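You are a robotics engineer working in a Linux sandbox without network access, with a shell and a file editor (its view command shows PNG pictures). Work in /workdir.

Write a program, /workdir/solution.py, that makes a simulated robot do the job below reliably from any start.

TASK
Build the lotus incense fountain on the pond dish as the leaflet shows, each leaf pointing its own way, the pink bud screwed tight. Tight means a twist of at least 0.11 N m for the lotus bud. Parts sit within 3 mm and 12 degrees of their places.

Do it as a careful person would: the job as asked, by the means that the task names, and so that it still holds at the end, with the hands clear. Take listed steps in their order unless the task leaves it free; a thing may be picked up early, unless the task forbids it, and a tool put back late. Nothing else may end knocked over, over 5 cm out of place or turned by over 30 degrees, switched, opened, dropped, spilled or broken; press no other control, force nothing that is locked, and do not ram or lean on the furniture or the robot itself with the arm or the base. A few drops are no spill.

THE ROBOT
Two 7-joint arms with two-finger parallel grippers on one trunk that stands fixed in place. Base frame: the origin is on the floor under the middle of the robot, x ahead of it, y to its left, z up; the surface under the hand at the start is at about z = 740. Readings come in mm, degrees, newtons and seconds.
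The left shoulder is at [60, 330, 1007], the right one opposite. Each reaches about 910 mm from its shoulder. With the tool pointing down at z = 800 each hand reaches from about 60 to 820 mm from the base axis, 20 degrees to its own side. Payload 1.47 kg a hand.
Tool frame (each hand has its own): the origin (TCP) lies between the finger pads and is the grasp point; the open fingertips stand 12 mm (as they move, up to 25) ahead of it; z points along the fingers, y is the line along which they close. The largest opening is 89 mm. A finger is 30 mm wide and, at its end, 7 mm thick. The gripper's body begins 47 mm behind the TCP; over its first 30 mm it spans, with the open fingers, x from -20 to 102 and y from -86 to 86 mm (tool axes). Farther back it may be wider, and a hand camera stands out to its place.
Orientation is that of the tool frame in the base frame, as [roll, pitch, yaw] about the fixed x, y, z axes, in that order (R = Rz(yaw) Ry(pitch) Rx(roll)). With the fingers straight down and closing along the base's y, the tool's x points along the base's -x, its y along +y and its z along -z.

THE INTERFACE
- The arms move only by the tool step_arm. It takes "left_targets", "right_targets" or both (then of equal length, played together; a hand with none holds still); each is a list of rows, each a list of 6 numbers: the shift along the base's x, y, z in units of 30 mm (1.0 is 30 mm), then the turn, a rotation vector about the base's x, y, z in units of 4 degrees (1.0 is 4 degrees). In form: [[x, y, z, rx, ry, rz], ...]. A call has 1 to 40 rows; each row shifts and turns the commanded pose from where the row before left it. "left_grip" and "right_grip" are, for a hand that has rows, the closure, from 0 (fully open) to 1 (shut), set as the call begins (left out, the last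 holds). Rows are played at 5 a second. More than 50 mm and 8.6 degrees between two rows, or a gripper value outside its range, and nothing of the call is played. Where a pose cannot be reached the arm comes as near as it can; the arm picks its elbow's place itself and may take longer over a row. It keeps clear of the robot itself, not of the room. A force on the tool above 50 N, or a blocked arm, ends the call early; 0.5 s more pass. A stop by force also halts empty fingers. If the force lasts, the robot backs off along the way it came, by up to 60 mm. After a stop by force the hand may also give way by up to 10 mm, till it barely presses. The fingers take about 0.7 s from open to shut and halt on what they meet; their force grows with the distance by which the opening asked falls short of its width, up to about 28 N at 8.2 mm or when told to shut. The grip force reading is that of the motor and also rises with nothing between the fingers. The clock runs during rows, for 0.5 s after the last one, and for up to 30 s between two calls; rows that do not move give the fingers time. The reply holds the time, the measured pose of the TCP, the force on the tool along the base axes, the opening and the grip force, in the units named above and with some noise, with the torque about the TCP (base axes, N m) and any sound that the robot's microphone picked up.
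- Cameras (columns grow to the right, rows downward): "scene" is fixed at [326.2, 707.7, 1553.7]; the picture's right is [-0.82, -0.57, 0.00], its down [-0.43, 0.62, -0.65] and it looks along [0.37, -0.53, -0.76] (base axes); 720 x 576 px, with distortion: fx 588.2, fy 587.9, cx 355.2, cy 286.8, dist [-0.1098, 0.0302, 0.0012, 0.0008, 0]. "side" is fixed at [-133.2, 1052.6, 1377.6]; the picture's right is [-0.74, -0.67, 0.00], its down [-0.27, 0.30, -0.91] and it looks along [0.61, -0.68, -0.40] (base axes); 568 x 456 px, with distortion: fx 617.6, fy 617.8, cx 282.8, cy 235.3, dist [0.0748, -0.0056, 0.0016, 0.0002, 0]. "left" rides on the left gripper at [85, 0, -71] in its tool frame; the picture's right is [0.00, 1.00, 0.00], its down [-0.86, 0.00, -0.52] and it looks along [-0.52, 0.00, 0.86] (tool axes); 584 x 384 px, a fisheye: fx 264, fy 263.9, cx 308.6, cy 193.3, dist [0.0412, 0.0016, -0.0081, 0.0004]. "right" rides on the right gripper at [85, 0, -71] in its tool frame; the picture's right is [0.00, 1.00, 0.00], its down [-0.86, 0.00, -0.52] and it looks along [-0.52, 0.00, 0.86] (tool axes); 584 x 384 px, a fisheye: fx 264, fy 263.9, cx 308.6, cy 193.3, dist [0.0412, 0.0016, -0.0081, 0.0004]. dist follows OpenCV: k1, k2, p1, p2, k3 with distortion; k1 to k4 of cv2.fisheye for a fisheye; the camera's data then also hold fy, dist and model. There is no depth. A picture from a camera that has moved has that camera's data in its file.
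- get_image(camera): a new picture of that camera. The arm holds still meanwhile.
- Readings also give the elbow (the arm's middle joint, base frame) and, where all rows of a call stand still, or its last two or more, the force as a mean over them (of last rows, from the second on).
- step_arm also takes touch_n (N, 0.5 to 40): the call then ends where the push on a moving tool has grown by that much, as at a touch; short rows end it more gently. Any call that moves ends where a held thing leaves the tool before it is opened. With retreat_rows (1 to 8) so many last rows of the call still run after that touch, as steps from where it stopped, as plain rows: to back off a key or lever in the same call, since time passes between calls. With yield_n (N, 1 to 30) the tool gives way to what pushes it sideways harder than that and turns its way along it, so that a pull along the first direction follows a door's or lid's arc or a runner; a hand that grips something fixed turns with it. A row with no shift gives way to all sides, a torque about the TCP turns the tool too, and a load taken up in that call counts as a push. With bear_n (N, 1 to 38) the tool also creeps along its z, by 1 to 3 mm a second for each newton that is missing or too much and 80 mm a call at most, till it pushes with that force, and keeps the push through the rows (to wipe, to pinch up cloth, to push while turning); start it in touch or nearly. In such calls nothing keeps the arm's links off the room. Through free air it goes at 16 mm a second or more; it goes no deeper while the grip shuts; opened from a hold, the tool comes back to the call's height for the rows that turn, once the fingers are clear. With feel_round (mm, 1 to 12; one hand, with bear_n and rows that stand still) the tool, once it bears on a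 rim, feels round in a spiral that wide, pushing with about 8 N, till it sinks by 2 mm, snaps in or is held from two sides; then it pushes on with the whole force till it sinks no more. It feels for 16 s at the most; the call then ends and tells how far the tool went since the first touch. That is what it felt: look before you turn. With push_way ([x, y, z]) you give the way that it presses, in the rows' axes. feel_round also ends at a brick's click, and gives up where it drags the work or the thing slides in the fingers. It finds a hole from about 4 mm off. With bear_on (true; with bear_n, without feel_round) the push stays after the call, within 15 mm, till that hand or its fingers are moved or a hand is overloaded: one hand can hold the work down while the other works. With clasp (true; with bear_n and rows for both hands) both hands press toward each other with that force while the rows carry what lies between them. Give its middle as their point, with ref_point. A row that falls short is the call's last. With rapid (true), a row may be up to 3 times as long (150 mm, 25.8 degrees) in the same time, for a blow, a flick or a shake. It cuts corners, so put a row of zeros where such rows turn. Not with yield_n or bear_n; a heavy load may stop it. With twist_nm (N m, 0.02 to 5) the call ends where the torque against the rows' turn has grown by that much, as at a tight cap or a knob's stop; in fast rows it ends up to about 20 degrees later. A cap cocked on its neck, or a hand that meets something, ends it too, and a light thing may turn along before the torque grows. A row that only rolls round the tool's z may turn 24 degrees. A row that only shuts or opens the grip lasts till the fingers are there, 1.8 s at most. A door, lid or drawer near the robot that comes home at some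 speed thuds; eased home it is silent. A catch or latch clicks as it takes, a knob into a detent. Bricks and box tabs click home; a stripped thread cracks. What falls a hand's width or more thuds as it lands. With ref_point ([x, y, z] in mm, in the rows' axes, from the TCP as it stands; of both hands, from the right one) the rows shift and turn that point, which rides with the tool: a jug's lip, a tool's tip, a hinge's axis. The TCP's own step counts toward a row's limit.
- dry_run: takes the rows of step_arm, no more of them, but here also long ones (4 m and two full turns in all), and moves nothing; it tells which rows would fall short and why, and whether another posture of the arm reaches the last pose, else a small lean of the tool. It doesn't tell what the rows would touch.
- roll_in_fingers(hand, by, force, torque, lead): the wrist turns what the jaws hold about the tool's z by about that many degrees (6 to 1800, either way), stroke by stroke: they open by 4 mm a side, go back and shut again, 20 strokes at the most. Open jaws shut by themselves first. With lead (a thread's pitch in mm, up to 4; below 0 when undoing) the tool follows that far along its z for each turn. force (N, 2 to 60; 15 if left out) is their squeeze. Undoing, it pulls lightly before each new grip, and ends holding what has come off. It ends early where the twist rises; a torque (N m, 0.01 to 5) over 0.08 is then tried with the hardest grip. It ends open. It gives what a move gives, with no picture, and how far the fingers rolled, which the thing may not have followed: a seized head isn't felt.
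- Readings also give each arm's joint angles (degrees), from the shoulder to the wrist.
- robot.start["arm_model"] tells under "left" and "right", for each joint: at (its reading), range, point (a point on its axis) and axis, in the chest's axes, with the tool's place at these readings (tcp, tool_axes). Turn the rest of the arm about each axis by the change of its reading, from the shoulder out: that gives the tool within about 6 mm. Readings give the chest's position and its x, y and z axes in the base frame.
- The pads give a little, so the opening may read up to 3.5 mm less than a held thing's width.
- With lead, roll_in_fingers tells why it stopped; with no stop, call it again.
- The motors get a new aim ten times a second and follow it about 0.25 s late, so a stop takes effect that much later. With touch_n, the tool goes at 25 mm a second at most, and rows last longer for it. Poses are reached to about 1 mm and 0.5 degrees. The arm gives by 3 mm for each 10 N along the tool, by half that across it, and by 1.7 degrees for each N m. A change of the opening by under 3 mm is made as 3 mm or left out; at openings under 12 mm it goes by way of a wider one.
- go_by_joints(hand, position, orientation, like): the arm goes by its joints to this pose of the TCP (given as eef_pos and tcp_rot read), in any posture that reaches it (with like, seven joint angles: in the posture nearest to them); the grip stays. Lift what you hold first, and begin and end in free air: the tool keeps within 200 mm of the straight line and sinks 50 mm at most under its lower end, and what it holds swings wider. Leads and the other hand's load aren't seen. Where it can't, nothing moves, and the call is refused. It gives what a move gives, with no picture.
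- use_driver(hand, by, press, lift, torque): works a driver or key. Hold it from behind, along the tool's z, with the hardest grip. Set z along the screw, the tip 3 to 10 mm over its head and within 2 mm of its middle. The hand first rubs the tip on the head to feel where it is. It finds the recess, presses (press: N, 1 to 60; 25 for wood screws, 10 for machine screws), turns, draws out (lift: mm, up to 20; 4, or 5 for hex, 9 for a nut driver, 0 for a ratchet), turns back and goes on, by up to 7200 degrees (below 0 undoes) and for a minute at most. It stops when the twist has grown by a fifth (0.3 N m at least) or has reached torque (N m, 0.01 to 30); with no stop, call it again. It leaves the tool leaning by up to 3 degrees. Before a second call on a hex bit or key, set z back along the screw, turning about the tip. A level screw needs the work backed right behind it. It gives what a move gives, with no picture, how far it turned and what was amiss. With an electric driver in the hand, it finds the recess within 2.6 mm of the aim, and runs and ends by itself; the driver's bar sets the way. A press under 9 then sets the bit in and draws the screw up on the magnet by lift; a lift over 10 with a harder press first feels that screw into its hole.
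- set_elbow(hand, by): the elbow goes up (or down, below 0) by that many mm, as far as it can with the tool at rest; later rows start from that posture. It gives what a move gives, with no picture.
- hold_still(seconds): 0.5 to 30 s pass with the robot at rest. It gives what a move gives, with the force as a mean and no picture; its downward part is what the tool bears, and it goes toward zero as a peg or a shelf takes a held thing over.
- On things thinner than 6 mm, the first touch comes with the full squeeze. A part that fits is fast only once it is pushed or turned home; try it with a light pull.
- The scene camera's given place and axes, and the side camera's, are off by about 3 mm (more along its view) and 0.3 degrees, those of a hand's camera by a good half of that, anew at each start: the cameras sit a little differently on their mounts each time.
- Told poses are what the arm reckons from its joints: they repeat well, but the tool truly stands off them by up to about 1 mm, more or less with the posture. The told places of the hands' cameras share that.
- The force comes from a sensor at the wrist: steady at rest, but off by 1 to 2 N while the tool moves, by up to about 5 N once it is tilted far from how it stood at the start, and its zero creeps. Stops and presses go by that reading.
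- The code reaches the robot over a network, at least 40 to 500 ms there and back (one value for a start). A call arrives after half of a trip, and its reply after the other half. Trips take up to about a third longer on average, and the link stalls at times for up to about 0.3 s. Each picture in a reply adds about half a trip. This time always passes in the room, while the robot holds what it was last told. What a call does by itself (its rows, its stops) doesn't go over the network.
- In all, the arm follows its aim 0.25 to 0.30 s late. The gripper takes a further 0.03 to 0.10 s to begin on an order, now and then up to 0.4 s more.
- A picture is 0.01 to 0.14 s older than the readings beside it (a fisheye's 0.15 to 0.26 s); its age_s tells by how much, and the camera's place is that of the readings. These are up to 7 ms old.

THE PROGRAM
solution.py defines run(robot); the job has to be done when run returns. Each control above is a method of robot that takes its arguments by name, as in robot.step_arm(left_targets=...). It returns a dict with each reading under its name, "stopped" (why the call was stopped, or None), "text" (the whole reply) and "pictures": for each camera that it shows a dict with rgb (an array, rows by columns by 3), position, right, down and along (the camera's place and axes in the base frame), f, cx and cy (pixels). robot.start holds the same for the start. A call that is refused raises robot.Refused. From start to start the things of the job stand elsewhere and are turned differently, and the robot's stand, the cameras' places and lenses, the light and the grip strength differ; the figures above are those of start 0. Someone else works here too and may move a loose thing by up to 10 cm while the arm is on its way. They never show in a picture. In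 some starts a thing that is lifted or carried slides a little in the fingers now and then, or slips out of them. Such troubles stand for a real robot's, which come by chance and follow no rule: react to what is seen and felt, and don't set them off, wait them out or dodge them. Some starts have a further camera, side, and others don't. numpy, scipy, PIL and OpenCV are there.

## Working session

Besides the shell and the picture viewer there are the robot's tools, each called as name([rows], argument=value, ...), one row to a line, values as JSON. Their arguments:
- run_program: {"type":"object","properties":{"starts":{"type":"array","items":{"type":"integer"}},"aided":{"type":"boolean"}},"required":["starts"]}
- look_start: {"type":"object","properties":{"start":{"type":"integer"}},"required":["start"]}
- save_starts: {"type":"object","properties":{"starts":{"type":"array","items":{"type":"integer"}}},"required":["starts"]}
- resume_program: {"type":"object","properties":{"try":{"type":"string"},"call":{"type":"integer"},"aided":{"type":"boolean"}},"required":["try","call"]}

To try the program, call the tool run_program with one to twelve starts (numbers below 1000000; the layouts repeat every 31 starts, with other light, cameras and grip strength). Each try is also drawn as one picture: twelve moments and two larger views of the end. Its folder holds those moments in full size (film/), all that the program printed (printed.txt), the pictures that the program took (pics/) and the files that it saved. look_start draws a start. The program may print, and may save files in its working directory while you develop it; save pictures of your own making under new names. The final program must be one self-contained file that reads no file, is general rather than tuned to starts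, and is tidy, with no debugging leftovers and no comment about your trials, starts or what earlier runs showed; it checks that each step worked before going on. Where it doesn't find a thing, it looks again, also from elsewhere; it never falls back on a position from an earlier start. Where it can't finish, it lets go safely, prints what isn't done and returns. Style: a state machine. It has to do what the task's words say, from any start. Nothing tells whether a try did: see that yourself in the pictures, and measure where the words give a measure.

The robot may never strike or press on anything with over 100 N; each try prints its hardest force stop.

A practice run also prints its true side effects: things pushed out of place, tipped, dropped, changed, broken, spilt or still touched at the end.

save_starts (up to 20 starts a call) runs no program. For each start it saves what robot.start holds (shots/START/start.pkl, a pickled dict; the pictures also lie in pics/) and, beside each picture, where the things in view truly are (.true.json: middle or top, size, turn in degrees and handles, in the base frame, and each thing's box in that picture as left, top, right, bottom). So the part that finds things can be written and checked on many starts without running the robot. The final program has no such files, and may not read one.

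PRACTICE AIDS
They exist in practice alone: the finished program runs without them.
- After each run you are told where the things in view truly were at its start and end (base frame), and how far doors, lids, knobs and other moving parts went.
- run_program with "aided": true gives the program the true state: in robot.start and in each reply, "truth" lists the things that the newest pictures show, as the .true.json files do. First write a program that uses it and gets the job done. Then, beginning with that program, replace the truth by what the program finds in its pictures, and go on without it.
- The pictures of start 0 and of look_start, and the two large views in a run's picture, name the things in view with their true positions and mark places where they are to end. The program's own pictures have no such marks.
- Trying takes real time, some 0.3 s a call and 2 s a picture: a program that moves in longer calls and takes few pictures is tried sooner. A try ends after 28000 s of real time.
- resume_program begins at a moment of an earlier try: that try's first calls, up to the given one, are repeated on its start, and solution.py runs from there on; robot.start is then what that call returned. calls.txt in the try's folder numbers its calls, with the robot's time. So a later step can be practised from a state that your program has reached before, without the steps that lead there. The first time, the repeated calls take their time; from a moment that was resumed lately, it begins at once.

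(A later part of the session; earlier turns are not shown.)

```bash
cd /workdir && ls src dev runs | head -80 && wc -l src/*.py && cat src/80_task.py
```

```text
dev:
arm.py
ba.py
ba_bud.py
ba_dish.py
ba_frog.py
ba_leaf.py
ba_tip.py
base.py
dish.json
e1.py
e2.py
e3.py
e4.py
e5.py
ed.py
kin.py
lib.py
look1.py
t1.py
t_plan.py
t_rec.py
trace.py
tw.py
viz.py
x1.py

runs:
003_start0
004_start0
005_start4
006_start4
007_start23
007_start4
007_start7
008_start3
008_start4
009_start4
010_start4
011_start3
011_start4
011_start5
011_start8
012_start11
012_start3
012_start5
012_start8
013_start5
014_start11
015_start11
016_start11
017_start1
017_start24
017_start5
017_start8
018_start5

src:
00_head.py
05_const.py
10_geom.py
20_view.py
25_hues.py
40_kin.py
44_shapes.py
46_parts.py
50_room.py
60_arm.py
70_bench.py
80_task.py
   12 src/00_head.py
   11 src/05_const.py
   92 src/10_geom.py
  202 src/20_view.py
   63 src/25_hues.py
  112 src/40_kin.py
  131 src/44_shapes.py
  106 src/46_parts.py
  178 src/50_room.py
   98 src/60_arm.py
  233 src/70_bench.py
  415 src/80_task.py
 1653 total
# ---------------------------------------------------------------- the job

State = Enum("State", "SURVEY MEASURE_DISH SEARCH INSPECT GRASP SET_ASIDE CARRY MOUNT "
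                      "REGRIP SCREW TIGHTEN VERIFY RECOVER FINISH DONE")

# Where a part that catches is tried next: along the fingers' width, where the hold is less sure, and across it.
PROBES = [(0, 0), (1, 0), (-1, 0), (0, 0.9), (0, -0.9), (2, 0), (-2, 0),
          *[(u, v) for u in (1, -1, 2, -2) for v in (0.9, -0.9)], (3, 0), (-3, 0)]


class Assembly:
    """The state machine: each state is a method of the same name that returns the next state."""

    def __init__(self, robot):
        self.robot, self.bench = robot, Bench(robot)
        self.arm = self.bench.arms[0]
        self.rod_offset = {arm: np.zeros(3) for arm in self.bench.arms}
        self.dish_checked = False
        self.views, self.pose, self.plan = [], None, None   # the part as it lies, and how it is to be taken
        self.hold = self.seen_hold = None                   # its pose in the tool's frame, reckoned and seen
        self.target = self.hover = None                     # where it is going, and where the hand came down from
        self.wind_up, self.strokes = None, 0                # the tool's pose at the start of a stroke
        self.tight = False
        self.setbacks = 0

    @property
    def part(self):
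        return self.bench.loose[0]

    @property
    def seat(self):
        """The part's place, as the working arm has measured it."""
        return self.bench.dish.shifted(self.rod_offset[self.arm]) @ self.part.seat

    def run(self, state=State.SURVEY):
        while state is not State.DONE:
            try:
                state = getattr(self, state.name.lower())()
            except (Setback, self.robot.Refused) as trouble:
                print(f"{state.name}: {trouble}")
                self.setbacks += 1
                state = State.RECOVER if self.setbacks <= PATIENCE else State.FINISH

    # ---- finding things

    def survey(self):
        """Charts the table from the first pictures and finds how the hands' cameras sit."""
        bench, pictures = self.bench, self.robot.start["pictures"]
        views = [arm.view(pictures[arm.side]) for arm in bench.arms]
        views += [View(pictures[name]) for name in pictures if name not in ("left", "right")]
        bench.sight_dish(views)
        bench.chart(views)
        for arm in bench.arms:
            arm.raise_elbow()
        bench.park_all()
        for arm, first in zip(bench.arms, views):
            arm.mount = camera_mount([first, arm.look()])
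        return State.MEASURE_DISH

    def measure_dish(self):
        """Finds the dish's place and turn, then the rod's tip with each hand."""
        bench = self.bench
        views = bench.overview()
        if not bench.sight_dish(views):
            views = next(([view] for view in bench.sweep(self.arm.pose.p) if bench.sight_dish([view])), None)
            if views is None:
                raise Setback("the dish is not in sight")
        for _ in range(3):
            bench.dish = fit_shape(views, sliding(bench.dish), BOWL[0], (10, 10, 0.1, 0.1)).pose
        bench.chart(views)
        nearest = self.arm = bench.nearest_arm(bench.dish.p)
        views = self.look_round(bench.dish(DISH_FLOOR * Z), 250, 55, 2)
        rim = fit_shape(views, sliding(bench.dish), BOWL[0], (6, 6, 0.5, 0.1)).pose
        fit = max((fit_shape(views, sliding(Pose.upright(rim.p, yaw)), bench.fountain_shape, (1, 1, 0.5, 5))
                   for yaw in range(0, 360, 12)), key=support_of)
        if fit.support < (0.35 if bench.mounted else 0.5):
            raise Setback("the dish is not where it was sighted")
        bench.dish = fit.pose
        for arm in sorted(bench.arms, key=lambda a: a is not nearest):
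            self.arm = bench.clear_for(arm)
            views = self.look_round(bench.dish(ROD_SHOULDER * Z), 135, 30, 3)
            fit = fit_shape(views, sliding(bench.dish), rod_shape(self.part.seat.p[2] + 1), (2, 2, 1.5, 0.01))
            self.rod_offset[arm] = fit.x[:3] * (fit.support > 0.6)
        self.dish_checked = True
        return State.VERIFY if self.part.maybe_on_dish else State.SEARCH

    def look_round(self, target, distance, elevation, count):
        views = []
        for _ in range(count):
            views.append(self.bench.observe(self.arm, target, distance, elevation, views))
        return views

    def search(self):
        """Finds the next part's rough place: from afar, and failing that by going over the table."""
        bench, part = self.bench, self.part
        bench.chart(bench.overview())
        if part.place is None:
            places = (bench.sight([view], part) for view in bench.sweep(bench.dish.p))
            part.place = next((place for place in places if place is not None), None)
        if part.place is None:
            part.missing_from.clear()
            raise Setback(f"the {part.name} is not in sight")
        self.arm = bench.nearest_arm(part.place)
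        return State.INSPECT

    def inspect(self):
        """Makes sure from nearby that this is the part, and plans how to take it."""
        self.look_at_part()
        self.plan = self.bench.plan(self.part, self.pose)
        return State.GRASP

    def look_at_part(self):
        bench, part = self.bench, self.part
        sighted, doubtful = part.place, []
        for _ in range(4):
            view = bench.observe(self.arm, part.place + part.middle[2] * Z, 140 + part.radius, 55, doubtful)
            place = bench.sight([view], part, norm(GRID - part.place[:2]) < 130)
            if place is not None:
                moved, part.place = norm(place - part.place), place
                if moved > 35:
                    continue
                fit = recognise(view, part, place)
                if fit.support > part.likeness:
                    self.views, self.pose = [view], fit.pose
                    part.place = np.r_[fit.pose(part.middle)[:2], place[2]]
                    return
            elif doubtful:
                break
            doubtful.append(view)
        part.missing_from += [sighted, part.place]
        part.place = None
        raise Setback(f"the {part.name} is not where it was sighted")

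    # ---- taking and carrying

    def grasp(self):
        if self.plan.arm is not self.arm:
            self.arm, self.views = self.bench.clear_for(self.plan.arm), []
        arm, part, grip = self.arm, self.part, self.plan.grip
        rise = self.bench.rise(self.pose) * Z
        arm.set_gap(grip.width + SPARE_GAP)
        self.bench.travel(arm, (self.pose @ grip.tool).shifted(rise))
        self.hover = arm.aim
        self.follow_part()
        if arm.move(self.pose @ grip.tool, 5, touch_n=6) and norm((self.pose @ grip.tool).p - arm.pose.p) > 2:
            raise Setback("the hand met something on its way down")
        self.follow_part()
        if norm((self.pose @ grip.tool).p - arm.pose.p) > 1.2:
            arm.move(self.pose @ grip.tool)
        arm.set_gap(grip.width - 12)
        if not grip.width - 3.6 < arm.gap < grip.width + 2.5:
            raise Setback(f"the fingers missed the {part.name}")
        offset = (arm.pose.inverse @ self.pose)(grip.centre) - grip.tool.inverse(grip.centre)
        self.hold = grip.tool.inverse.shifted(offset * (1, 0, 1))
        self.seen_hold = self.fit_hold(arm.look(), self.hold, 1.0).pose
        self.hover = arm.aim.shifted(rise)
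        self.withdraw()
        self.require_hold()
        return State.CARRY if self.plan.stopover is None else State.SET_ASIDE

    def follow_part(self):
        """Checks that the part is still there, and refines its pose with the new picture."""
        place, shape = sliding(self.pose, self.part.middle), self.part.shape
        self.views.append(self.arm.look())
        fit = fit_shape(self.views[-1:], place, shape, (1.5, 1.5, 0.5, 2), hue_weight=SHADED)
        if fit.support < 0.3 or norm(fit.x[:3]) > 5:
            raise Setback(f"the {self.part.name} has moved")
        if len(self.views) > 1:
            fit = fit_shape(self.views, place, shape, (1.5, 1.5, 0.7, 2), (5, 3), SHADED)
        self.pose = fit.pose

    def holding(self):
        return self.hold is not None and self.arm.gap > self.plan.grip.width - 9

    def require_hold(self):
        if not self.holding():
            raise Setback(f"the {self.part.name} has slipped out of the fingers")

    def fit_hold(self, view, hold, freedom):
        """Fits the part between the fingers; the fit's pose is in the tool's frame."""
        def moved(x):
            return hold.turned(Y * x[3] + hold.axis * x[4], hold(self.plan.grip.centre)).shifted(x[:3])
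        spread = (1.5 * freedom, 0.4, 1.5 * freedom, 3 * freedom, 1.5 * freedom)
        fit = fit_shape([view], lambda x, _: view.tool @ moved(x), self.part.shape, spread, hue_weight=SHADED)
        return fit._replace(pose=moved(fit.x))

    def follow_slide(self):
        """Looks whether the part has slid in the fingers, and if so corrects the hold."""
        view, seen = self.arm.look(), self.seen_hold
        down, centre = -self.arm.pose.R[2], seen(self.plan.grip.centre)
        near = self.fit_hold(view, seen, 1.0)
        far = max((self.fit_hold(view, seen.turned(Y * tilt, centre).shifted(down * sunk), 1.0)
                   for tilt in range(-32, 33, 8) for sunk in (0, 5)), key=support_of)
        fit = far if far.support > near.support + 0.15 else near
        if fit.support > self.fit_hold(view, seen, 0.003).support + 0.15:
            self.hold, self.seen_hold = fit.pose @ seen.inverse @ self.hold, fit.pose

    def bring_over(self, targets):
        """Carries the part to above the handiest of the targets."""
        arm, bench, part = self.arm, self.bench, self.part
        rise = bench.rise(targets[0])
        joints, costs = bench.rate_lift(arm, bench.room(arm, part, bench.on_rod(targets[0])),
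                                        [target.shifted(2 * Z) @ self.hold.inverse for target in targets],
                                        self.plan.grip.width + 12, rise - 2)
        costs += np.abs(joints - arm.joints).max(1) / 100 - [3 * target.axis[2] for target in targets]
        if not np.isfinite(costs.min()):
            raise Setback("the hand cannot get there with this grip")
        self.target = targets[costs.argmin()]
        bench.travel(arm, self.target.shifted(rise * Z) @ self.hold.inverse, part, self.hold)
        self.require_hold()
        self.hover = arm.aim
        self.follow_slide()

    def set_aside(self):
        """Puts the part down on the table, to take it anew."""
        part, poses = self.part, [self.plan.stopover]
        if self.plan.stopover is None:
            spots = self.bench.free_spots(self.bench.room(self.arm, part))
            poses = [pose for spot in spots for pose in part.poses_at(spot, 30)] or [self.pose]
        self.bring_over([target for pose in poses for target in part.variants(pose)])
        self.arm.move(self.target.shifted(8 * Z) @ self.hold.inverse, 5, touch_n=6)
        self.lower(-3, 1, 2.5)
        self.let_go()
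        part.place, part.maybe_on_dish = np.r_[self.target(part.middle)[:2], TABLE], False
        part.missing_from.clear()
        return State.INSPECT if self.dish_checked else State.MEASURE_DISH

    def carry(self):
        self.part.place, self.part.maybe_on_dish, self.dish_checked = None, True, False
        self.part.missing_from.clear()
        self.bring_over(self.part.variants(self.seat))
        slide, centre = self.plan.grip.tool @ self.hold, self.plan.grip.centre
        if angle_between(slide.axis, Z) > 9 or norm(slide(centre) - centre) > 8:
            raise Setback(f"the {self.part.name} has slid too far in the fingers")
        return State.MOUNT

    # ---- mounting

    def mount(self):
        """Feeds the part over the rod or into its ring, and lets go only once it is felt to bear."""
        entry = self.part.entry
        seated = self.target @ self.hold.inverse
        self.arm.move(seated.shifted((entry + 14) * Z), 5, touch_n=6)
        self.arm.steer(seated.shifted((entry + 4) * Z), 3)
        self.work_down(entry - 5, 1.0, 2.5, 1.5 if self.part.on_rod else 2.5)
        if self.part.name == "bud":
            self.lower(-1, 1, 3)
            self.require_hold()
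            self.bench.capped = True
            self.let_go()
            return State.REGRIP
        if self.part.on_rod:
            self.work_down(entry - 24, 1.2, 3, 0.8)
            self.work_down(6, 4, 6, 0.8)
        touched = self.lower(-5, 1, 2.5)
        self.require_hold()
        if not touched:
            raise Setback(f"the {self.part.name} has not met its seat")
        self.let_go()
        return State.VERIFY

    def clearance(self):
        """How far the held part is above its target."""
        return self.arm.pose(self.hold.p)[2] - self.target.p[2]

    def lower(self, clearance, stride, touch):
        return self.arm.move(self.arm.aim.shifted((clearance - self.clearance()) * Z), stride, touch_n=touch)

    def work_down(self, clearance, stride, touch, pitch):
        """Lowers the part; where it catches, it is lifted a little and tried to the sides, `pitch` apart."""
        arm, first = self.arm, self.arm.pose
        across = unit(first.R[:, 1] * (1, 1, 0))
        for u, v in PROBES:
            if u or v:
                height, stride = arm.pose.p[2] + 3, min(stride, 2)
                arm.move(arm.aim.shifted(5 * Z))
                arm.steer(Pose((*first.p[:2], height), arm.aim.R).shifted(pitch * (u * np.cross(across, Z) + v * across)))
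            caught = self.lower(clearance, stride, touch)
            self.require_hold()
            if not caught or self.clearance() < clearance + 1:
                return
        raise Setback(f"the {self.part.name} does not go down")

    def withdraw(self):
        """Goes straight up again to the height that the hand came down from."""
        hover, self.hover = self.hover, None
        if self.arm.move(self.arm.aim.shifted((hover.p - self.arm.aim.p) * Z), 12) and self.hold is None:
            raise Setback("the hand has caught on something")

    def let_go(self):
        self.arm.set_gap(max(self.plan.grip.width + 12 if self.plan else 0, self.arm.gap))
        self.hold = None
        self.withdraw()
        self.arm.set_gap(FULL_GAP)

    # ---- screwing the bud on

    def regrip(self):
        """Brings an open hand down over the bud, as upright as the arm's reach allows."""
        arm, axes = self.bench.plan_strokes(self.part)
        self.arm = self.bench.clear_for(arm)
        self.wind_up, self.strokes = Pose(self.seat(21 * Z), axes), 0
        arm.set_gap(BUD_WIDTH + 12)
        self.bench.travel(arm, self.wind_up.shifted(52 * Z))
        self.hover = arm.aim
        if arm.move(self.wind_up, 4, touch_n=5):
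            raise Setback("the hand met something on its way down")
        return State.SCREW

    def grip_bud(self):
        """Takes the bud at the start of a stroke; returns the torque reading of the empty hand."""
        self.arm.steer(self.wind_up)
        idle = self.arm.torque[2]
        self.arm.set_gap(BUD_WIDTH - 12)
        if self.arm.gap < BUD_WIDTH - 6:
            raise Setback("the bud is not between the fingers")
        return idle

    def release_bud(self):
        """Opens the fingers, and moves the next stroke's axis toward where the bud was pulling."""
        pull = self.arm.force
        self.arm.set_gap(BUD_WIDTH + 9)
        self.wind_up = self.wind_up.shifted(np.clip(0.15 * (pull - self.arm.force), -0.6, 0.6) * (1, 1, 0))

    def screw(self):
        """One stroke down the thread."""
        self.strokes += 1
        if self.strokes * STROKE > 10 * 360:
            raise Setback("the bud does not get tight")
        self.grip_bud()
        resisted = self.arm.move(self.arm.aim.turned(-STROKE * Z, self.arm.aim.p).shifted(-0.4 * Z), twist_nm=0.1)
        self.release_bud()
        return State.TIGHTEN if resisted else State.SCREW

    def tighten(self):
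        """Turns on in small steps, reading the twist that the bud bears at rest."""
        arm, idle, twists = self.arm, self.grip_bud(), [0.0]
        while max(twists) < FIRM and 3 * len(twists) <= STROKE and sum(twist > 0.09 for twist in twists) < 9:
            arm.move(arm.aim.turned(-3 * Z, arm.aim.p))
            twists.append(arm.torque[2] - idle)
        self.release_bud()
        if max(twists) < TIGHT + 0.01:
            return State.SCREW
        print(f"The bud bears a twist of {max(twists):.2f} N m.")
        self.tight = True
        self.let_go()
        return State.VERIFY

    # ---- checking and recovering

    def verify(self):
        """Looks whether the part sits in its place; one that hangs on the rod is taken off again."""
        bench, part, seat = self.bench, self.part, self.seat
        views = self.look_round(seat(part.height / 2 * Z), 170, 30, 2)
        fit = fit_shape(views, sliding(seat), part.shape, (1.5, 1.5, 3, 6), hue_weight=0.7)
        if not self.dish_checked:
            shape = rod_shape(part.seat.p[2] + part.height + 1) if part.on_rod else dish_shape
            dish = fit if bench.capped else fit_shape(views, sliding(seat @ part.seat.inverse), shape, (2, 2, 0.5, 1))
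            if dish.support < 0.45 or norm(dish.x[:2]) > 1.5:
                return State.MEASURE_DISH
            self.dish_checked = True
        if fit.support < 0.45 and part.on_rod:
            fit = best_fit(views, part, [seat @ Pose.upright(height * Z, yaw) for height in np.arange(0, part.entry, 7)
                                         for yaw in range(0, 360 if part.keyed else 1, 15)], 3)
        if fit.support < (0.45 if part.on_rod else 0.4):
            bench.capped = False
            return State.SEARCH
        miss = seat.inverse @ fit.pose
        in_place = abs(miss.p[2]) < 2.6 and norm(miss.p[:2]) < 4 and (abs(miss.yaw) < 8 or not part.keyed)
        if part.name == "bud" and not (in_place and self.tight):
            bench.capped = True
            return self.redo(State.REGRIP)
        if not in_place:
            self.views, self.pose, self.plan = views, fit.pose, bench.plan(part, fit.pose)
            return self.redo(State.GRASP)
        print(f"The {part.name} is in its place.")
        bench.mounted.append(bench.loose.pop(0))
        self.setbacks = bench.unrest = 0
        return State.SEARCH if bench.loose else State.FINISH

    def redo(self, state):
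        print(f"VERIFY: the {self.part.name} does not sit right")
        self.setbacks += 2
        return state if self.setbacks <= PATIENCE else State.FINISH

    def recover(self):
        """Frees the hand, then takes up the work from what is still known for sure."""
        arm = self.arm
        self.bench.unrest = min(self.setbacks - 1, 4)
        self.hover = self.hover or arm.aim.shifted(np.clip(TABLE + 260 - arm.aim.p[2], 0, 40) * Z)
        if self.holding():
            self.withdraw()
            self.plan = self.plan._replace(stopover=None)
            return State.SET_ASIDE
        self.let_go()
        if not self.dish_checked:
            return State.MEASURE_DISH
        return State.VERIFY if self.part.maybe_on_dish else State.SEARCH

    def finish(self):
        """Sets down whatever is still held, takes the hands away and reports."""
        with suppress(Setback, self.robot.Refused):
            self.hover = self.hover or self.arm.aim
            if self.holding():
                self.arm.move(self.arm.aim.shifted((TABLE - self.arm.aim.p[2]) * Z), 2, touch_n=3)
            self.let_go()
        with suppress(Setback, self.robot.Refused):
            self.bench.park_all()
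        for part in self.bench.loose:
            print(f"Not done: the {part.name} is not {'screwed tight' if part.name == 'bud' else 'in its place'}.")
        return State.DONE


def run(robot):
    Assembly(robot).run()
```

```bash
cd /workdir && cat src/00_head.py src/05_const.py src/10_geom.py src/20_view.py src/25_hues.py src/60_arm.py
```

```text
"""Builds the lotus incense fountain on its pond dish."""
import math
import time
from collections import namedtuple
from contextlib import suppress
from enum import Enum

import cv2
import numpy as np
from scipy.ndimage import gaussian_filter1d, maximum_filter1d
from scipy.spatial.transform import Rotation

TABLE = 740.0         # height of the table top, mm
SETTLING_TIME = 0.5   # wait before a picture, s
HOVER = 70.0          # height from which the hand comes straight down, mm
SPARE_GAP = 18.0      # how much wider than a part the fingers open to take it, mm
SHADED = 0.5          # weight of the hue in fits to a part that the hand may shade
STROKE = 90           # turn of the bud per grip, degrees
TIGHT = 0.11          # twist that the bud has to bear, N m
FIRM = 0.16           # twist to which it is tightened, N m
PATIENCE = 9          # setbacks per part


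# ---------------------------------------------------------------- geometry

X, Y, Z = np.eye(3)
TOOL_DOWN = np.diag([-1.0, 1.0, -1.0])


def unit(v):
    v = np.asarray(v, float)
    return v / (np.linalg.norm(v, axis=-1, keepdims=True) + 1e-12)


def norm(v):
    return np.linalg.norm(v, axis=-1)


def wrap(degrees):
    return (degrees + 180.0) % 360.0 - 180.0


def bearing(v):
    return math.degrees(math.atan2(v[1], v[0]))


def angle_between(a, b):
    return math.degrees(math.acos(np.clip(unit(a) @ unit(b), -1.0, 1.0)))


def turn(vector):
    """Rotation matrix of a rotation vector in degrees."""
    return Rotation.from_rotvec(vector, degrees=True).as_matrix()


def turn_vector(matrix):
    return Rotation.from_matrix(matrix).as_rotvec(degrees=True)


def roll_pitch_yaw(R):
    yaw = bearing(R[:, 0])
    rest = turn(-Z * yaw) @ R
    return [bearing((rest[1, 1], -rest[1, 2])), bearing((rest[0, 0], -rest[2, 0])), yaw]


def attitude(heading, lean):
    """Tool axes with the camera facing `heading`; a positive lean lowers the camera."""
    return turn(Z * heading) @ turn(-Y * lean) @ TOOL_DOWN


def circle(radius, z=0.0, count=48, centre=(0.0, 0.0)):
    a = np.arange(count) * 2 * np.pi / count
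    return np.c_[centre[0] + radius * np.cos(a), centre[1] + radius * np.sin(a), np.full(count, z)]


def ramp(value, zero, one):
    return np.clip((value - zero) / (one - zero), 0.0, 1.0)


class Pose:
    """A rigid transform; `a @ b` chains two, `a(points)` maps points."""

    def __init__(self, p=(0.0, 0.0, 0.0), R=np.eye(3)):
        self.p, self.R = np.array(p, float), np.array(R, float)

    def __call__(self, points):
        return np.asarray(points, float) @ self.R.T + self.p

    def __matmul__(self, other):
        return Pose(self(other.p), self.R @ other.R)

    @staticmethod
    def upright(p, yaw=0.0):
        return Pose(p, turn(Z * yaw))

    @property
    def inverse(self):
        return Pose(-self.R.T @ self.p, self.R.T)

    @property
    def axis(self):
        return self.R[:, 2]

    @property
    def yaw(self):
        return bearing(self.R[:, 0])

    def shifted(self, by):
        return Pose(self.p + by, self.R)

    def turned(self, vector, about):
        R = turn(vector)
        return Pose(R @ (self.p - about) + about, R @ self.R)


# ---------------------------------------------------------------- pictures

def log_colour(rgb):
    """Log red/green, log blue/green and log brightness."""
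    c = np.log(np.maximum(rgb, 0.0) + 6.0)
    return np.stack([c[..., 0] - c[..., 1], c[..., 2] - c[..., 1], c.mean(-1)], -1)


class View:
    """One picture with its lens and its camera's pose; colours are read relative to the table's."""

    def __init__(self, picture, wood=None):
        self.rgb = np.asarray(picture["rgb"], np.float32)
        self.focal = np.array([picture["f"], picture.get("fy", picture["f"])], float)
        self.centre = np.array([picture["cx"], picture["cy"]], float)
        self.dist = np.array(picture.get("dist", np.zeros(5)), float)
        self.fisheye = picture.get("model") == "fisheye"
        u, _, vt = np.linalg.svd(np.array([picture[k] for k in ("right", "down", "along")], float).T)
        self.camera = Pose(picture["position"], u @ vt)
        self.tool = self.gap = None
        self.wood = self.table_colour() if wood is None else wood

    def table_colour(self):
        grid = np.mgrid[380:720:12, -350:350:12, TABLE:TABLE + 1].reshape(3, -1).T
        uv = self.project(grid)
        return np.median(log_colour(self.sample(uv[self.shows(uv)])), axis=0)

    def project(self, points):
        q = (np.asarray(points, float) - self.camera.p) @ self.camera.R
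        k = self.dist
        if self.fisheye:
            r = np.hypot(q[..., 0], q[..., 1]) + 1e-9
            t = np.minimum(np.arctan2(r, q[..., 2]), 1.6)
            s = t * t
            flat = q[..., :2] * (t * (1 + s * (k[0] + s * (k[1] + s * (k[2] + s * k[3])))) / r)[..., None]
        else:
            a, b = np.moveaxis(np.clip(q[..., :2] / np.maximum(q[..., 2:], 1.0), -1.2, 1.2), -1, 0)
            s = a * a + b * b
            gain = 1 + s * (k[0] + s * (k[1] + s * k[4]))
            flat = np.stack([a * gain + 2 * k[2] * a * b + k[3] * (s + 2 * a * a),
                             b * gain + 2 * k[3] * a * b + k[2] * (s + 2 * b * b)], -1)
        return flat * self.focal + self.centre

    def sample(self, uv, image=None):
        image = self.rgb if image is None else image
        grid = np.asarray(uv, np.float32).reshape(len(uv), -1, 2)
        values = cv2.remap(image, grid, None, cv2.INTER_LINEAR, borderMode=cv2.BORDER_REPLICATE)
        return values.reshape(uv.shape[:-1] + image.shape[2:])

    def colours(self, uv):
        return log_colour(self.sample(uv)) - self.wood

    def shows(self, uv):
        rows, columns = self.rgb.shape[:2]
        inside = (uv > 2).all(-1) & (uv[..., 0] < columns - 3) & (uv[..., 1] < rows - 3)
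        if self.fisheye:
            inside &= (norm((uv - self.centre) / self.focal) < 1.05) & (uv[..., 1] < 0.9 * rows)
        return inside

    def hull(self, points):
        """Outline of a convex solid in the picture: corner indices and their pixels."""
        uv = self.project(points)
        corners = cv2.convexHull(uv.astype(np.float32), returnPoints=False)[:, 0]
        return corners, uv[corners]

    def covers(self, points, uv, margin=2.0):
        """Which pixels lie within the outline of the convex solid spanned by the points."""
        _, outline = self.hull(points)
        side = np.roll(outline, -1, 0) - outline
        outward = unit(np.c_[side[:, 1], -side[:, 0]])
        return (uv @ outward.T - (outline * outward).sum(1)).max(-1) < margin

    def sees(self, points, past_fingers=True):
        """Which points are in the picture and not hidden by the camera's own fingers."""
        uv = self.project(points)
        seen = self.shows(uv)
        if past_fingers and self.tool is not None:
            for block in link_blocks(self.gap):
                seen &= ~self.covers(self.tool(block), uv)
            eye = self.tool.inverse(self.camera.p)
            ray = self.tool.inverse(points) - eye + 1e-9
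            tip, inner = fingertip(self.gap), self.gap / 2
            for side in (-1, 1):
                a = ((-16, side * (inner - 0.7), tip - 40) - eye) / ray
                b = ((16, side * (inner + 11), tip + 1) - eye) / ray
                seen &= np.minimum(a, b).max(-1) > np.minimum(np.maximum(a, b).min(-1), 1)
        return seen


# ---------------------------------------------------------------- fitting shapes to edges

Edges = namedtuple("Edges", "points normals hue")
Fit = namedtuple("Fit", "pose x support")


def support_of(fit):
    return fit.support


def solid_edges(view, pose, cloud, hue, spacing=2.5):
    """Points of a convex solid, in its own frame, that lie on its outline in the picture."""
    corners, uv = view.hull(pose(cloud))
    side = np.roll(uv, -1, 0) - uv
    run = np.r_[0, np.cumsum(norm(side))]
    count = int(np.clip(run[-1] / spacing, 12, 160))
    at = (np.arange(count) + 0.5) * run[-1] / count
    i = np.searchsorted(run, at) - 1
    share = ((at - run[i]) / norm(side[i]))[:, None]
    points = cloud[corners[i]] * (1 - share) + cloud[np.roll(corners, -1)[i]] * share
    return Edges(points, unit(np.c_[side[i, 1], -side[i, 0]]), hue)


def curve_edges(view, pose, points, outward, hue, rounding=0.0):
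    """Edge along a row of points; `rounding` is the radius with which the edge is rounded."""
    sight = unit(points - pose.inverse(view.camera.p))
    across = unit(np.cross(np.gradient(points, axis=0), sight))
    across *= np.sign((across * outward).sum(1))[:, None]
    points = points + rounding * across
    return Edges(points, unit(view.project(pose(points + 0.1 * across)) - view.project(pose(points))), hue)


def keep(edges, which):
    return Edges(edges.points[which], edges.normals[which], edges.hue)


def edge_strength(view, uv, edges, offsets, hue_weight):
    """How much each place along the normals looks like the border of a patch of that hue."""
    rgb = view.sample(uv[:, None] + edges.normals[:, None] * offsets[:, None])
    slope = gaussian_filter1d(rgb, 1.6, axis=1, order=1, mode="nearest")
    colour = log_colour(gaussian_filter1d(rgb, 1.6, axis=1, mode="nearest")) - view.wood
    grey = slope.mean(-1, keepdims=True)
    strength = norm(grey + 2.5 * (slope - grey))
    likeness = np.ones_like(strength)
    if edges.hue is not None:
        share = np.pad(edges.hue(*np.moveaxis(colour, -1, 0)), ((0, 0), (4, 4)), mode="edge")
        likeness = (1.0 - hue_weight * (1.0 - share[:, :-8])) * (1.0 - 0.7 * share[:, 8:])
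    return strength, likeness


def edge_peaks(strength, offsets):
    """Local maxima of the strength, and their places to a fraction of a pixel."""
    before, here, after = strength[:, :-2], strength[:, 1:-1], strength[:, 2:]
    is_peak = (here > before) & (here >= after)
    is_peak &= here > 0.5 * maximum_filter1d(strength, 13, axis=1)[:, 1:-1]
    shift = np.clip(0.5 * (after - before) / np.maximum(2 * here - before - after, 1e-6), -0.5, 0.5)
    places = offsets[1:-1] + shift * (offsets[1] - offsets[0])
    return np.pad(is_peak, ((0, 0), (1, 1))), np.pad(places, ((0, 0), (1, 1)))


def fit_shape(views, place, shape, spread, reaches=(12, 5, 3), hue_weight=0.85, past_fingers=True):
    """Finds the parameters x for which `shape`, put at `place(x, view)`, matches the pictures.

    `spread` is the expected size of each parameter. The support is the share of the outline
    that has an edge within a pixel or so.
    """
    spread = np.asarray(spread, float)
    x = np.zeros(len(spread))
    trials = np.random.default_rng(0).normal(size=(1500, len(x))) * np.linspace(0, 1.4, 1500)[:, None]
    support = 0.0
    for reach in reaches:
        offsets = np.arange(-reach - 2, reach + 2.1, 0.5)
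        slopes, scores, peaks, places = [], [], [], []
        for view in views:
            pose = place(x * spread, view)
            nudged = [place((x + 0.01 * e) * spread, view) for e in np.eye(len(x))]
            for edges in shape(view, pose):
                edges = keep(edges, view.sees(pose(edges.points), past_fingers))
                if len(edges.points) == 0:
                    continue
                uv = view.project(pose(edges.points))
                moved = np.stack([view.project(p(edges.points)) - uv for p in nudged], 1)
                strength, likeness = edge_strength(view, uv, edges, offsets, hue_weight)
                is_peak, place_of_peak = edge_peaks(strength, offsets)
                slopes.append(100 * (moved * edges.normals[:, None]).sum(-1))
                scores.append(likeness * strength ** 2 / (strength ** 2 + 25.0))
                peaks.append(is_peak)
                places.append(place_of_peak)
        if sum(map(len, slopes)) < 10:
            return Fit(place(x * spread, views[0]), x * spread, 0.0)
        slopes, scores, peaks, places = map(np.concatenate, (slopes, scores, peaks, places))
        rows = np.arange(len(slopes))
        step = np.zeros(len(x))
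        if reach > 6:
            blurred = maximum_filter1d(scores, 5, axis=1)
            blurred[:, [0, -1]] = 0.0
            for scale in (1.0, 0.35):
                tried = step + scale * trials
                columns = np.clip(np.rint((tried @ slopes.T - offsets[0]) * 2), 0, len(offsets) - 1)
                merit = blurred[rows, columns.astype(int)].mean(1) - 0.004 * ((x + tried) ** 2).sum(1)
                step = tried[merit.argmax()]
        for width in (2.5, 1.8, 1.3, 1.0) if reach > 3 else (1.2, 0.9, 0.7, 0.7):
            miss = places - (slopes @ step)[:, None]
            votes = peaks * scores * np.exp(-0.5 * (miss / width) ** 2)
            best = votes.argmax(1)
            weight = votes[rows, best]
            step = np.linalg.solve(slopes.T * weight @ slopes + 0.5 * np.eye(len(x)),
                                   slopes.T @ (weight * places[rows, best]) - 0.5 * x)
        x = x + step
        support = float(np.mean((np.abs(miss[rows, best]) < 1.3) & ((peaks * scores)[rows, best] > 0.16)))
    return Fit(place(x * spread, views[0]), x * spread, support)


# ---------------------------------------------------------------- colours
# Each takes log red/green, log blue/green and log brightness relative to the table top.

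def wooden(a, b, light):
    return ramp(np.abs(a), 0.11, 0.07) * ramp(np.abs(b + 0.04), 0.2, 0.14) * ramp(light, -1.3, -1.0)


def dark(a, b, light):
    return ramp(light, -0.3, -0.7)


def red(a, b, light):
    return ramp(a, 0.18, 0.42) * ramp(b, -0.35, -0.15) * ramp(light, 0.15, -0.15)


def black(a, b, light):
    return ramp(light, -0.2, -0.6) * ramp(np.abs(a + 0.08), 0.3, 0.17) * ramp(np.abs(b - 0.2), 0.3, 0.17)


def blue(a, b, light):
    return ramp(b, 0.38, 0.58) * ramp(a + b, -0.15, 0.05)


def green(a, b, light):
    return ramp(a, -0.22, -0.42) * ramp(b, 0.2, 0.0)


def lime(a, b, light):
    return ramp(a, -0.1, -0.24) * ramp(a, -0.6, -0.47) * ramp(b, -0.05, -0.25)


def yellow(a, b, light):
    return ramp(b, -0.25, -0.6) * ramp(np.abs(a - 0.14), 0.33, 0.2)


def white(a, b, light):
    return ramp(np.abs(b - 0.31), 0.2, 0.1) * ramp(np.abs(a + 0.14), 0.13, 0.07) * ramp(light, -0.45, 0.0)


def pink(a, b, light):
    return ramp(a, -0.06, 0.08) * ramp(b, 0.12, 0.26) * ramp(light - 0.5 * a, -0.6, -0.35)


def teal(a, b, light):
    return ramp(a, -0.25, -0.5) * ramp(b, 0.08, 0.2) * ramp(a + b, 0.05, -0.15)


def brass(a, b, light):
    return ramp(b, -0.1, -0.4) * ramp(a, -0.3, -0.1)


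def pink_or_lime(a, b, light):
    return np.maximum(pink(a, b, light), ramp(a, -0.1, -0.24) * ramp(b, 0.1, -0.1))


def ground(a, b, light):
    return np.maximum(wooden(a, b, light), teal(a, b, light))


def not_teal(a, b, light):
    return 1.0 - teal(a, b, light)


# ---------------------------------------------------------------- moving an arm

class Setback(Exception):
    """A step did not work out; the state machine recovers and tries again."""


class Arm:
    """One arm, with its last readings and the pose that it is aiming at."""

    def __init__(self, robot, side):
        self.robot, self.side = robot, side
        self.chain = Chain(robot.start, side)
        self.note(robot.start)
        self.aim = self.pose
        first = View(robot.start["pictures"][side])
        self.wood, self.tool_from_camera, self.mount = first.wood, first.camera.inverse @ self.pose, Pose()
        sign = 1 if side == "left" else -1
        self.home = Pose((390, 320 * sign, TABLE + 310), attitude(-45 * sign, 0))
        self.home_joints = self.chain.inverse([self.home])[0][0]

    def view(self, picture):
        view = View(picture, self.wood)
        view.tool, view.gap = view.camera @ self.tool_from_camera, self.gap
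        view.camera = view.camera @ self.mount
        return view

    def look(self):
        time.sleep(SETTLING_TIME)
        return self.view(self.robot.get_image(camera=self.side)["pictures"][self.side])

    def balls(self, joints):
        """Balls (x, y, z, radius) that hold the arm and its hand in this posture."""
        p, R, _, _ = self.chain.forward(joints[None])
        hand = Pose(p[0], R[0])([(0, 0, -25), (0, 0, -110), (60, 0, -85)])
        centres = np.vstack([self.chain.links(joints[None])[0], hand])
        return np.c_[centres, np.full(len(centres), LINK_RADIUS)]

    def note(self, reply):
        def read(name):
            return np.array(reply[f"{self.side}_{name}"], float)
        self.pose = Pose(read("eef_pos"), Rotation.from_euler("xyz", read("tcp_rot"), degrees=True).as_matrix())
        self.joints, self.gap = read("joint angles"), float(read("finger_gap"))
        self.force, self.torque = read("force"), read("ft_torque")
        self.reply = reply
        if reply["stopped"]:
            self.aim = self.pose
        return reply["stopped"]

    def play(self, poses, gap=None, **options):
        """Runs through the poses, one a row; returns why the arm stopped early, if it did."""
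        if gap is not None:
            options[f"{self.side}_grip"] = float(np.clip(1 - gap / FULL_GAP, 0, 1))
        for first in range(0, len(poses), 40):
            rows = []
            for pose in poses[first:first + 40]:
                rows.append(np.r_[(pose.p - self.aim.p) / 30, turn_vector(pose.R @ self.aim.R.T) / 4].tolist())
                self.aim = pose
            stopped = self.note(self.robot.step_arm(**{f"{self.side}_targets": rows}, **options))
            if stopped:
                return stopped
        return None

    def line(self, goal, stride=30.0, start=None):
        start = start or self.aim
        shift, swing = goal.p - start.p, turn_vector(goal.R @ start.R.T)
        count = max(1, math.ceil(norm(shift) / stride), math.ceil(norm(swing) / 7.5))
        return [Pose(start.p + shift * s, turn(swing * s) @ start.R) for s in np.arange(1, count + 1) / count]

    def move(self, goal, stride=30.0, **options):
        return self.play(self.line(goal, stride), **options)

    def steer(self, goal, stride=30.0):
        """Like move, but from where the tool is read to be: that makes up for friction in the joints."""
        self.aim = Pose(self.pose.p, self.aim.R)
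        return self.move(goal, stride)

    def set_gap(self, gap):
        self.play([self.aim] * 2, gap)

    def swing(self, pose, joints):
        """Goes by the joints to the pose, in the given posture; a way that sags or is refused is taken in halves."""
        q = np.linspace(self.joints, joints, 13)
        p, R, _, _ = self.chain.forward(q)
        if p[:, 2].min() > min(p[0, 2], p[-1, 2]) - 25:
            try:
                reply = self.robot.go_by_joints(hand=self.side, position=pose.p.tolist(),
                                                orientation=roll_pitch_yaw(pose.R), like=q[-1].tolist())
                self.aim = pose
                return self.note(reply)
            except self.robot.Refused:
                if np.abs(q[-1] - q[0]).max() < 40:
                    raise
        return self.swing(Pose(p[6], R[6]), q[6]) or self.swing(pose, joints)

    def raise_elbow(self):
        return self.note(self.robot.set_elbow(hand=self.side, by=100))
```

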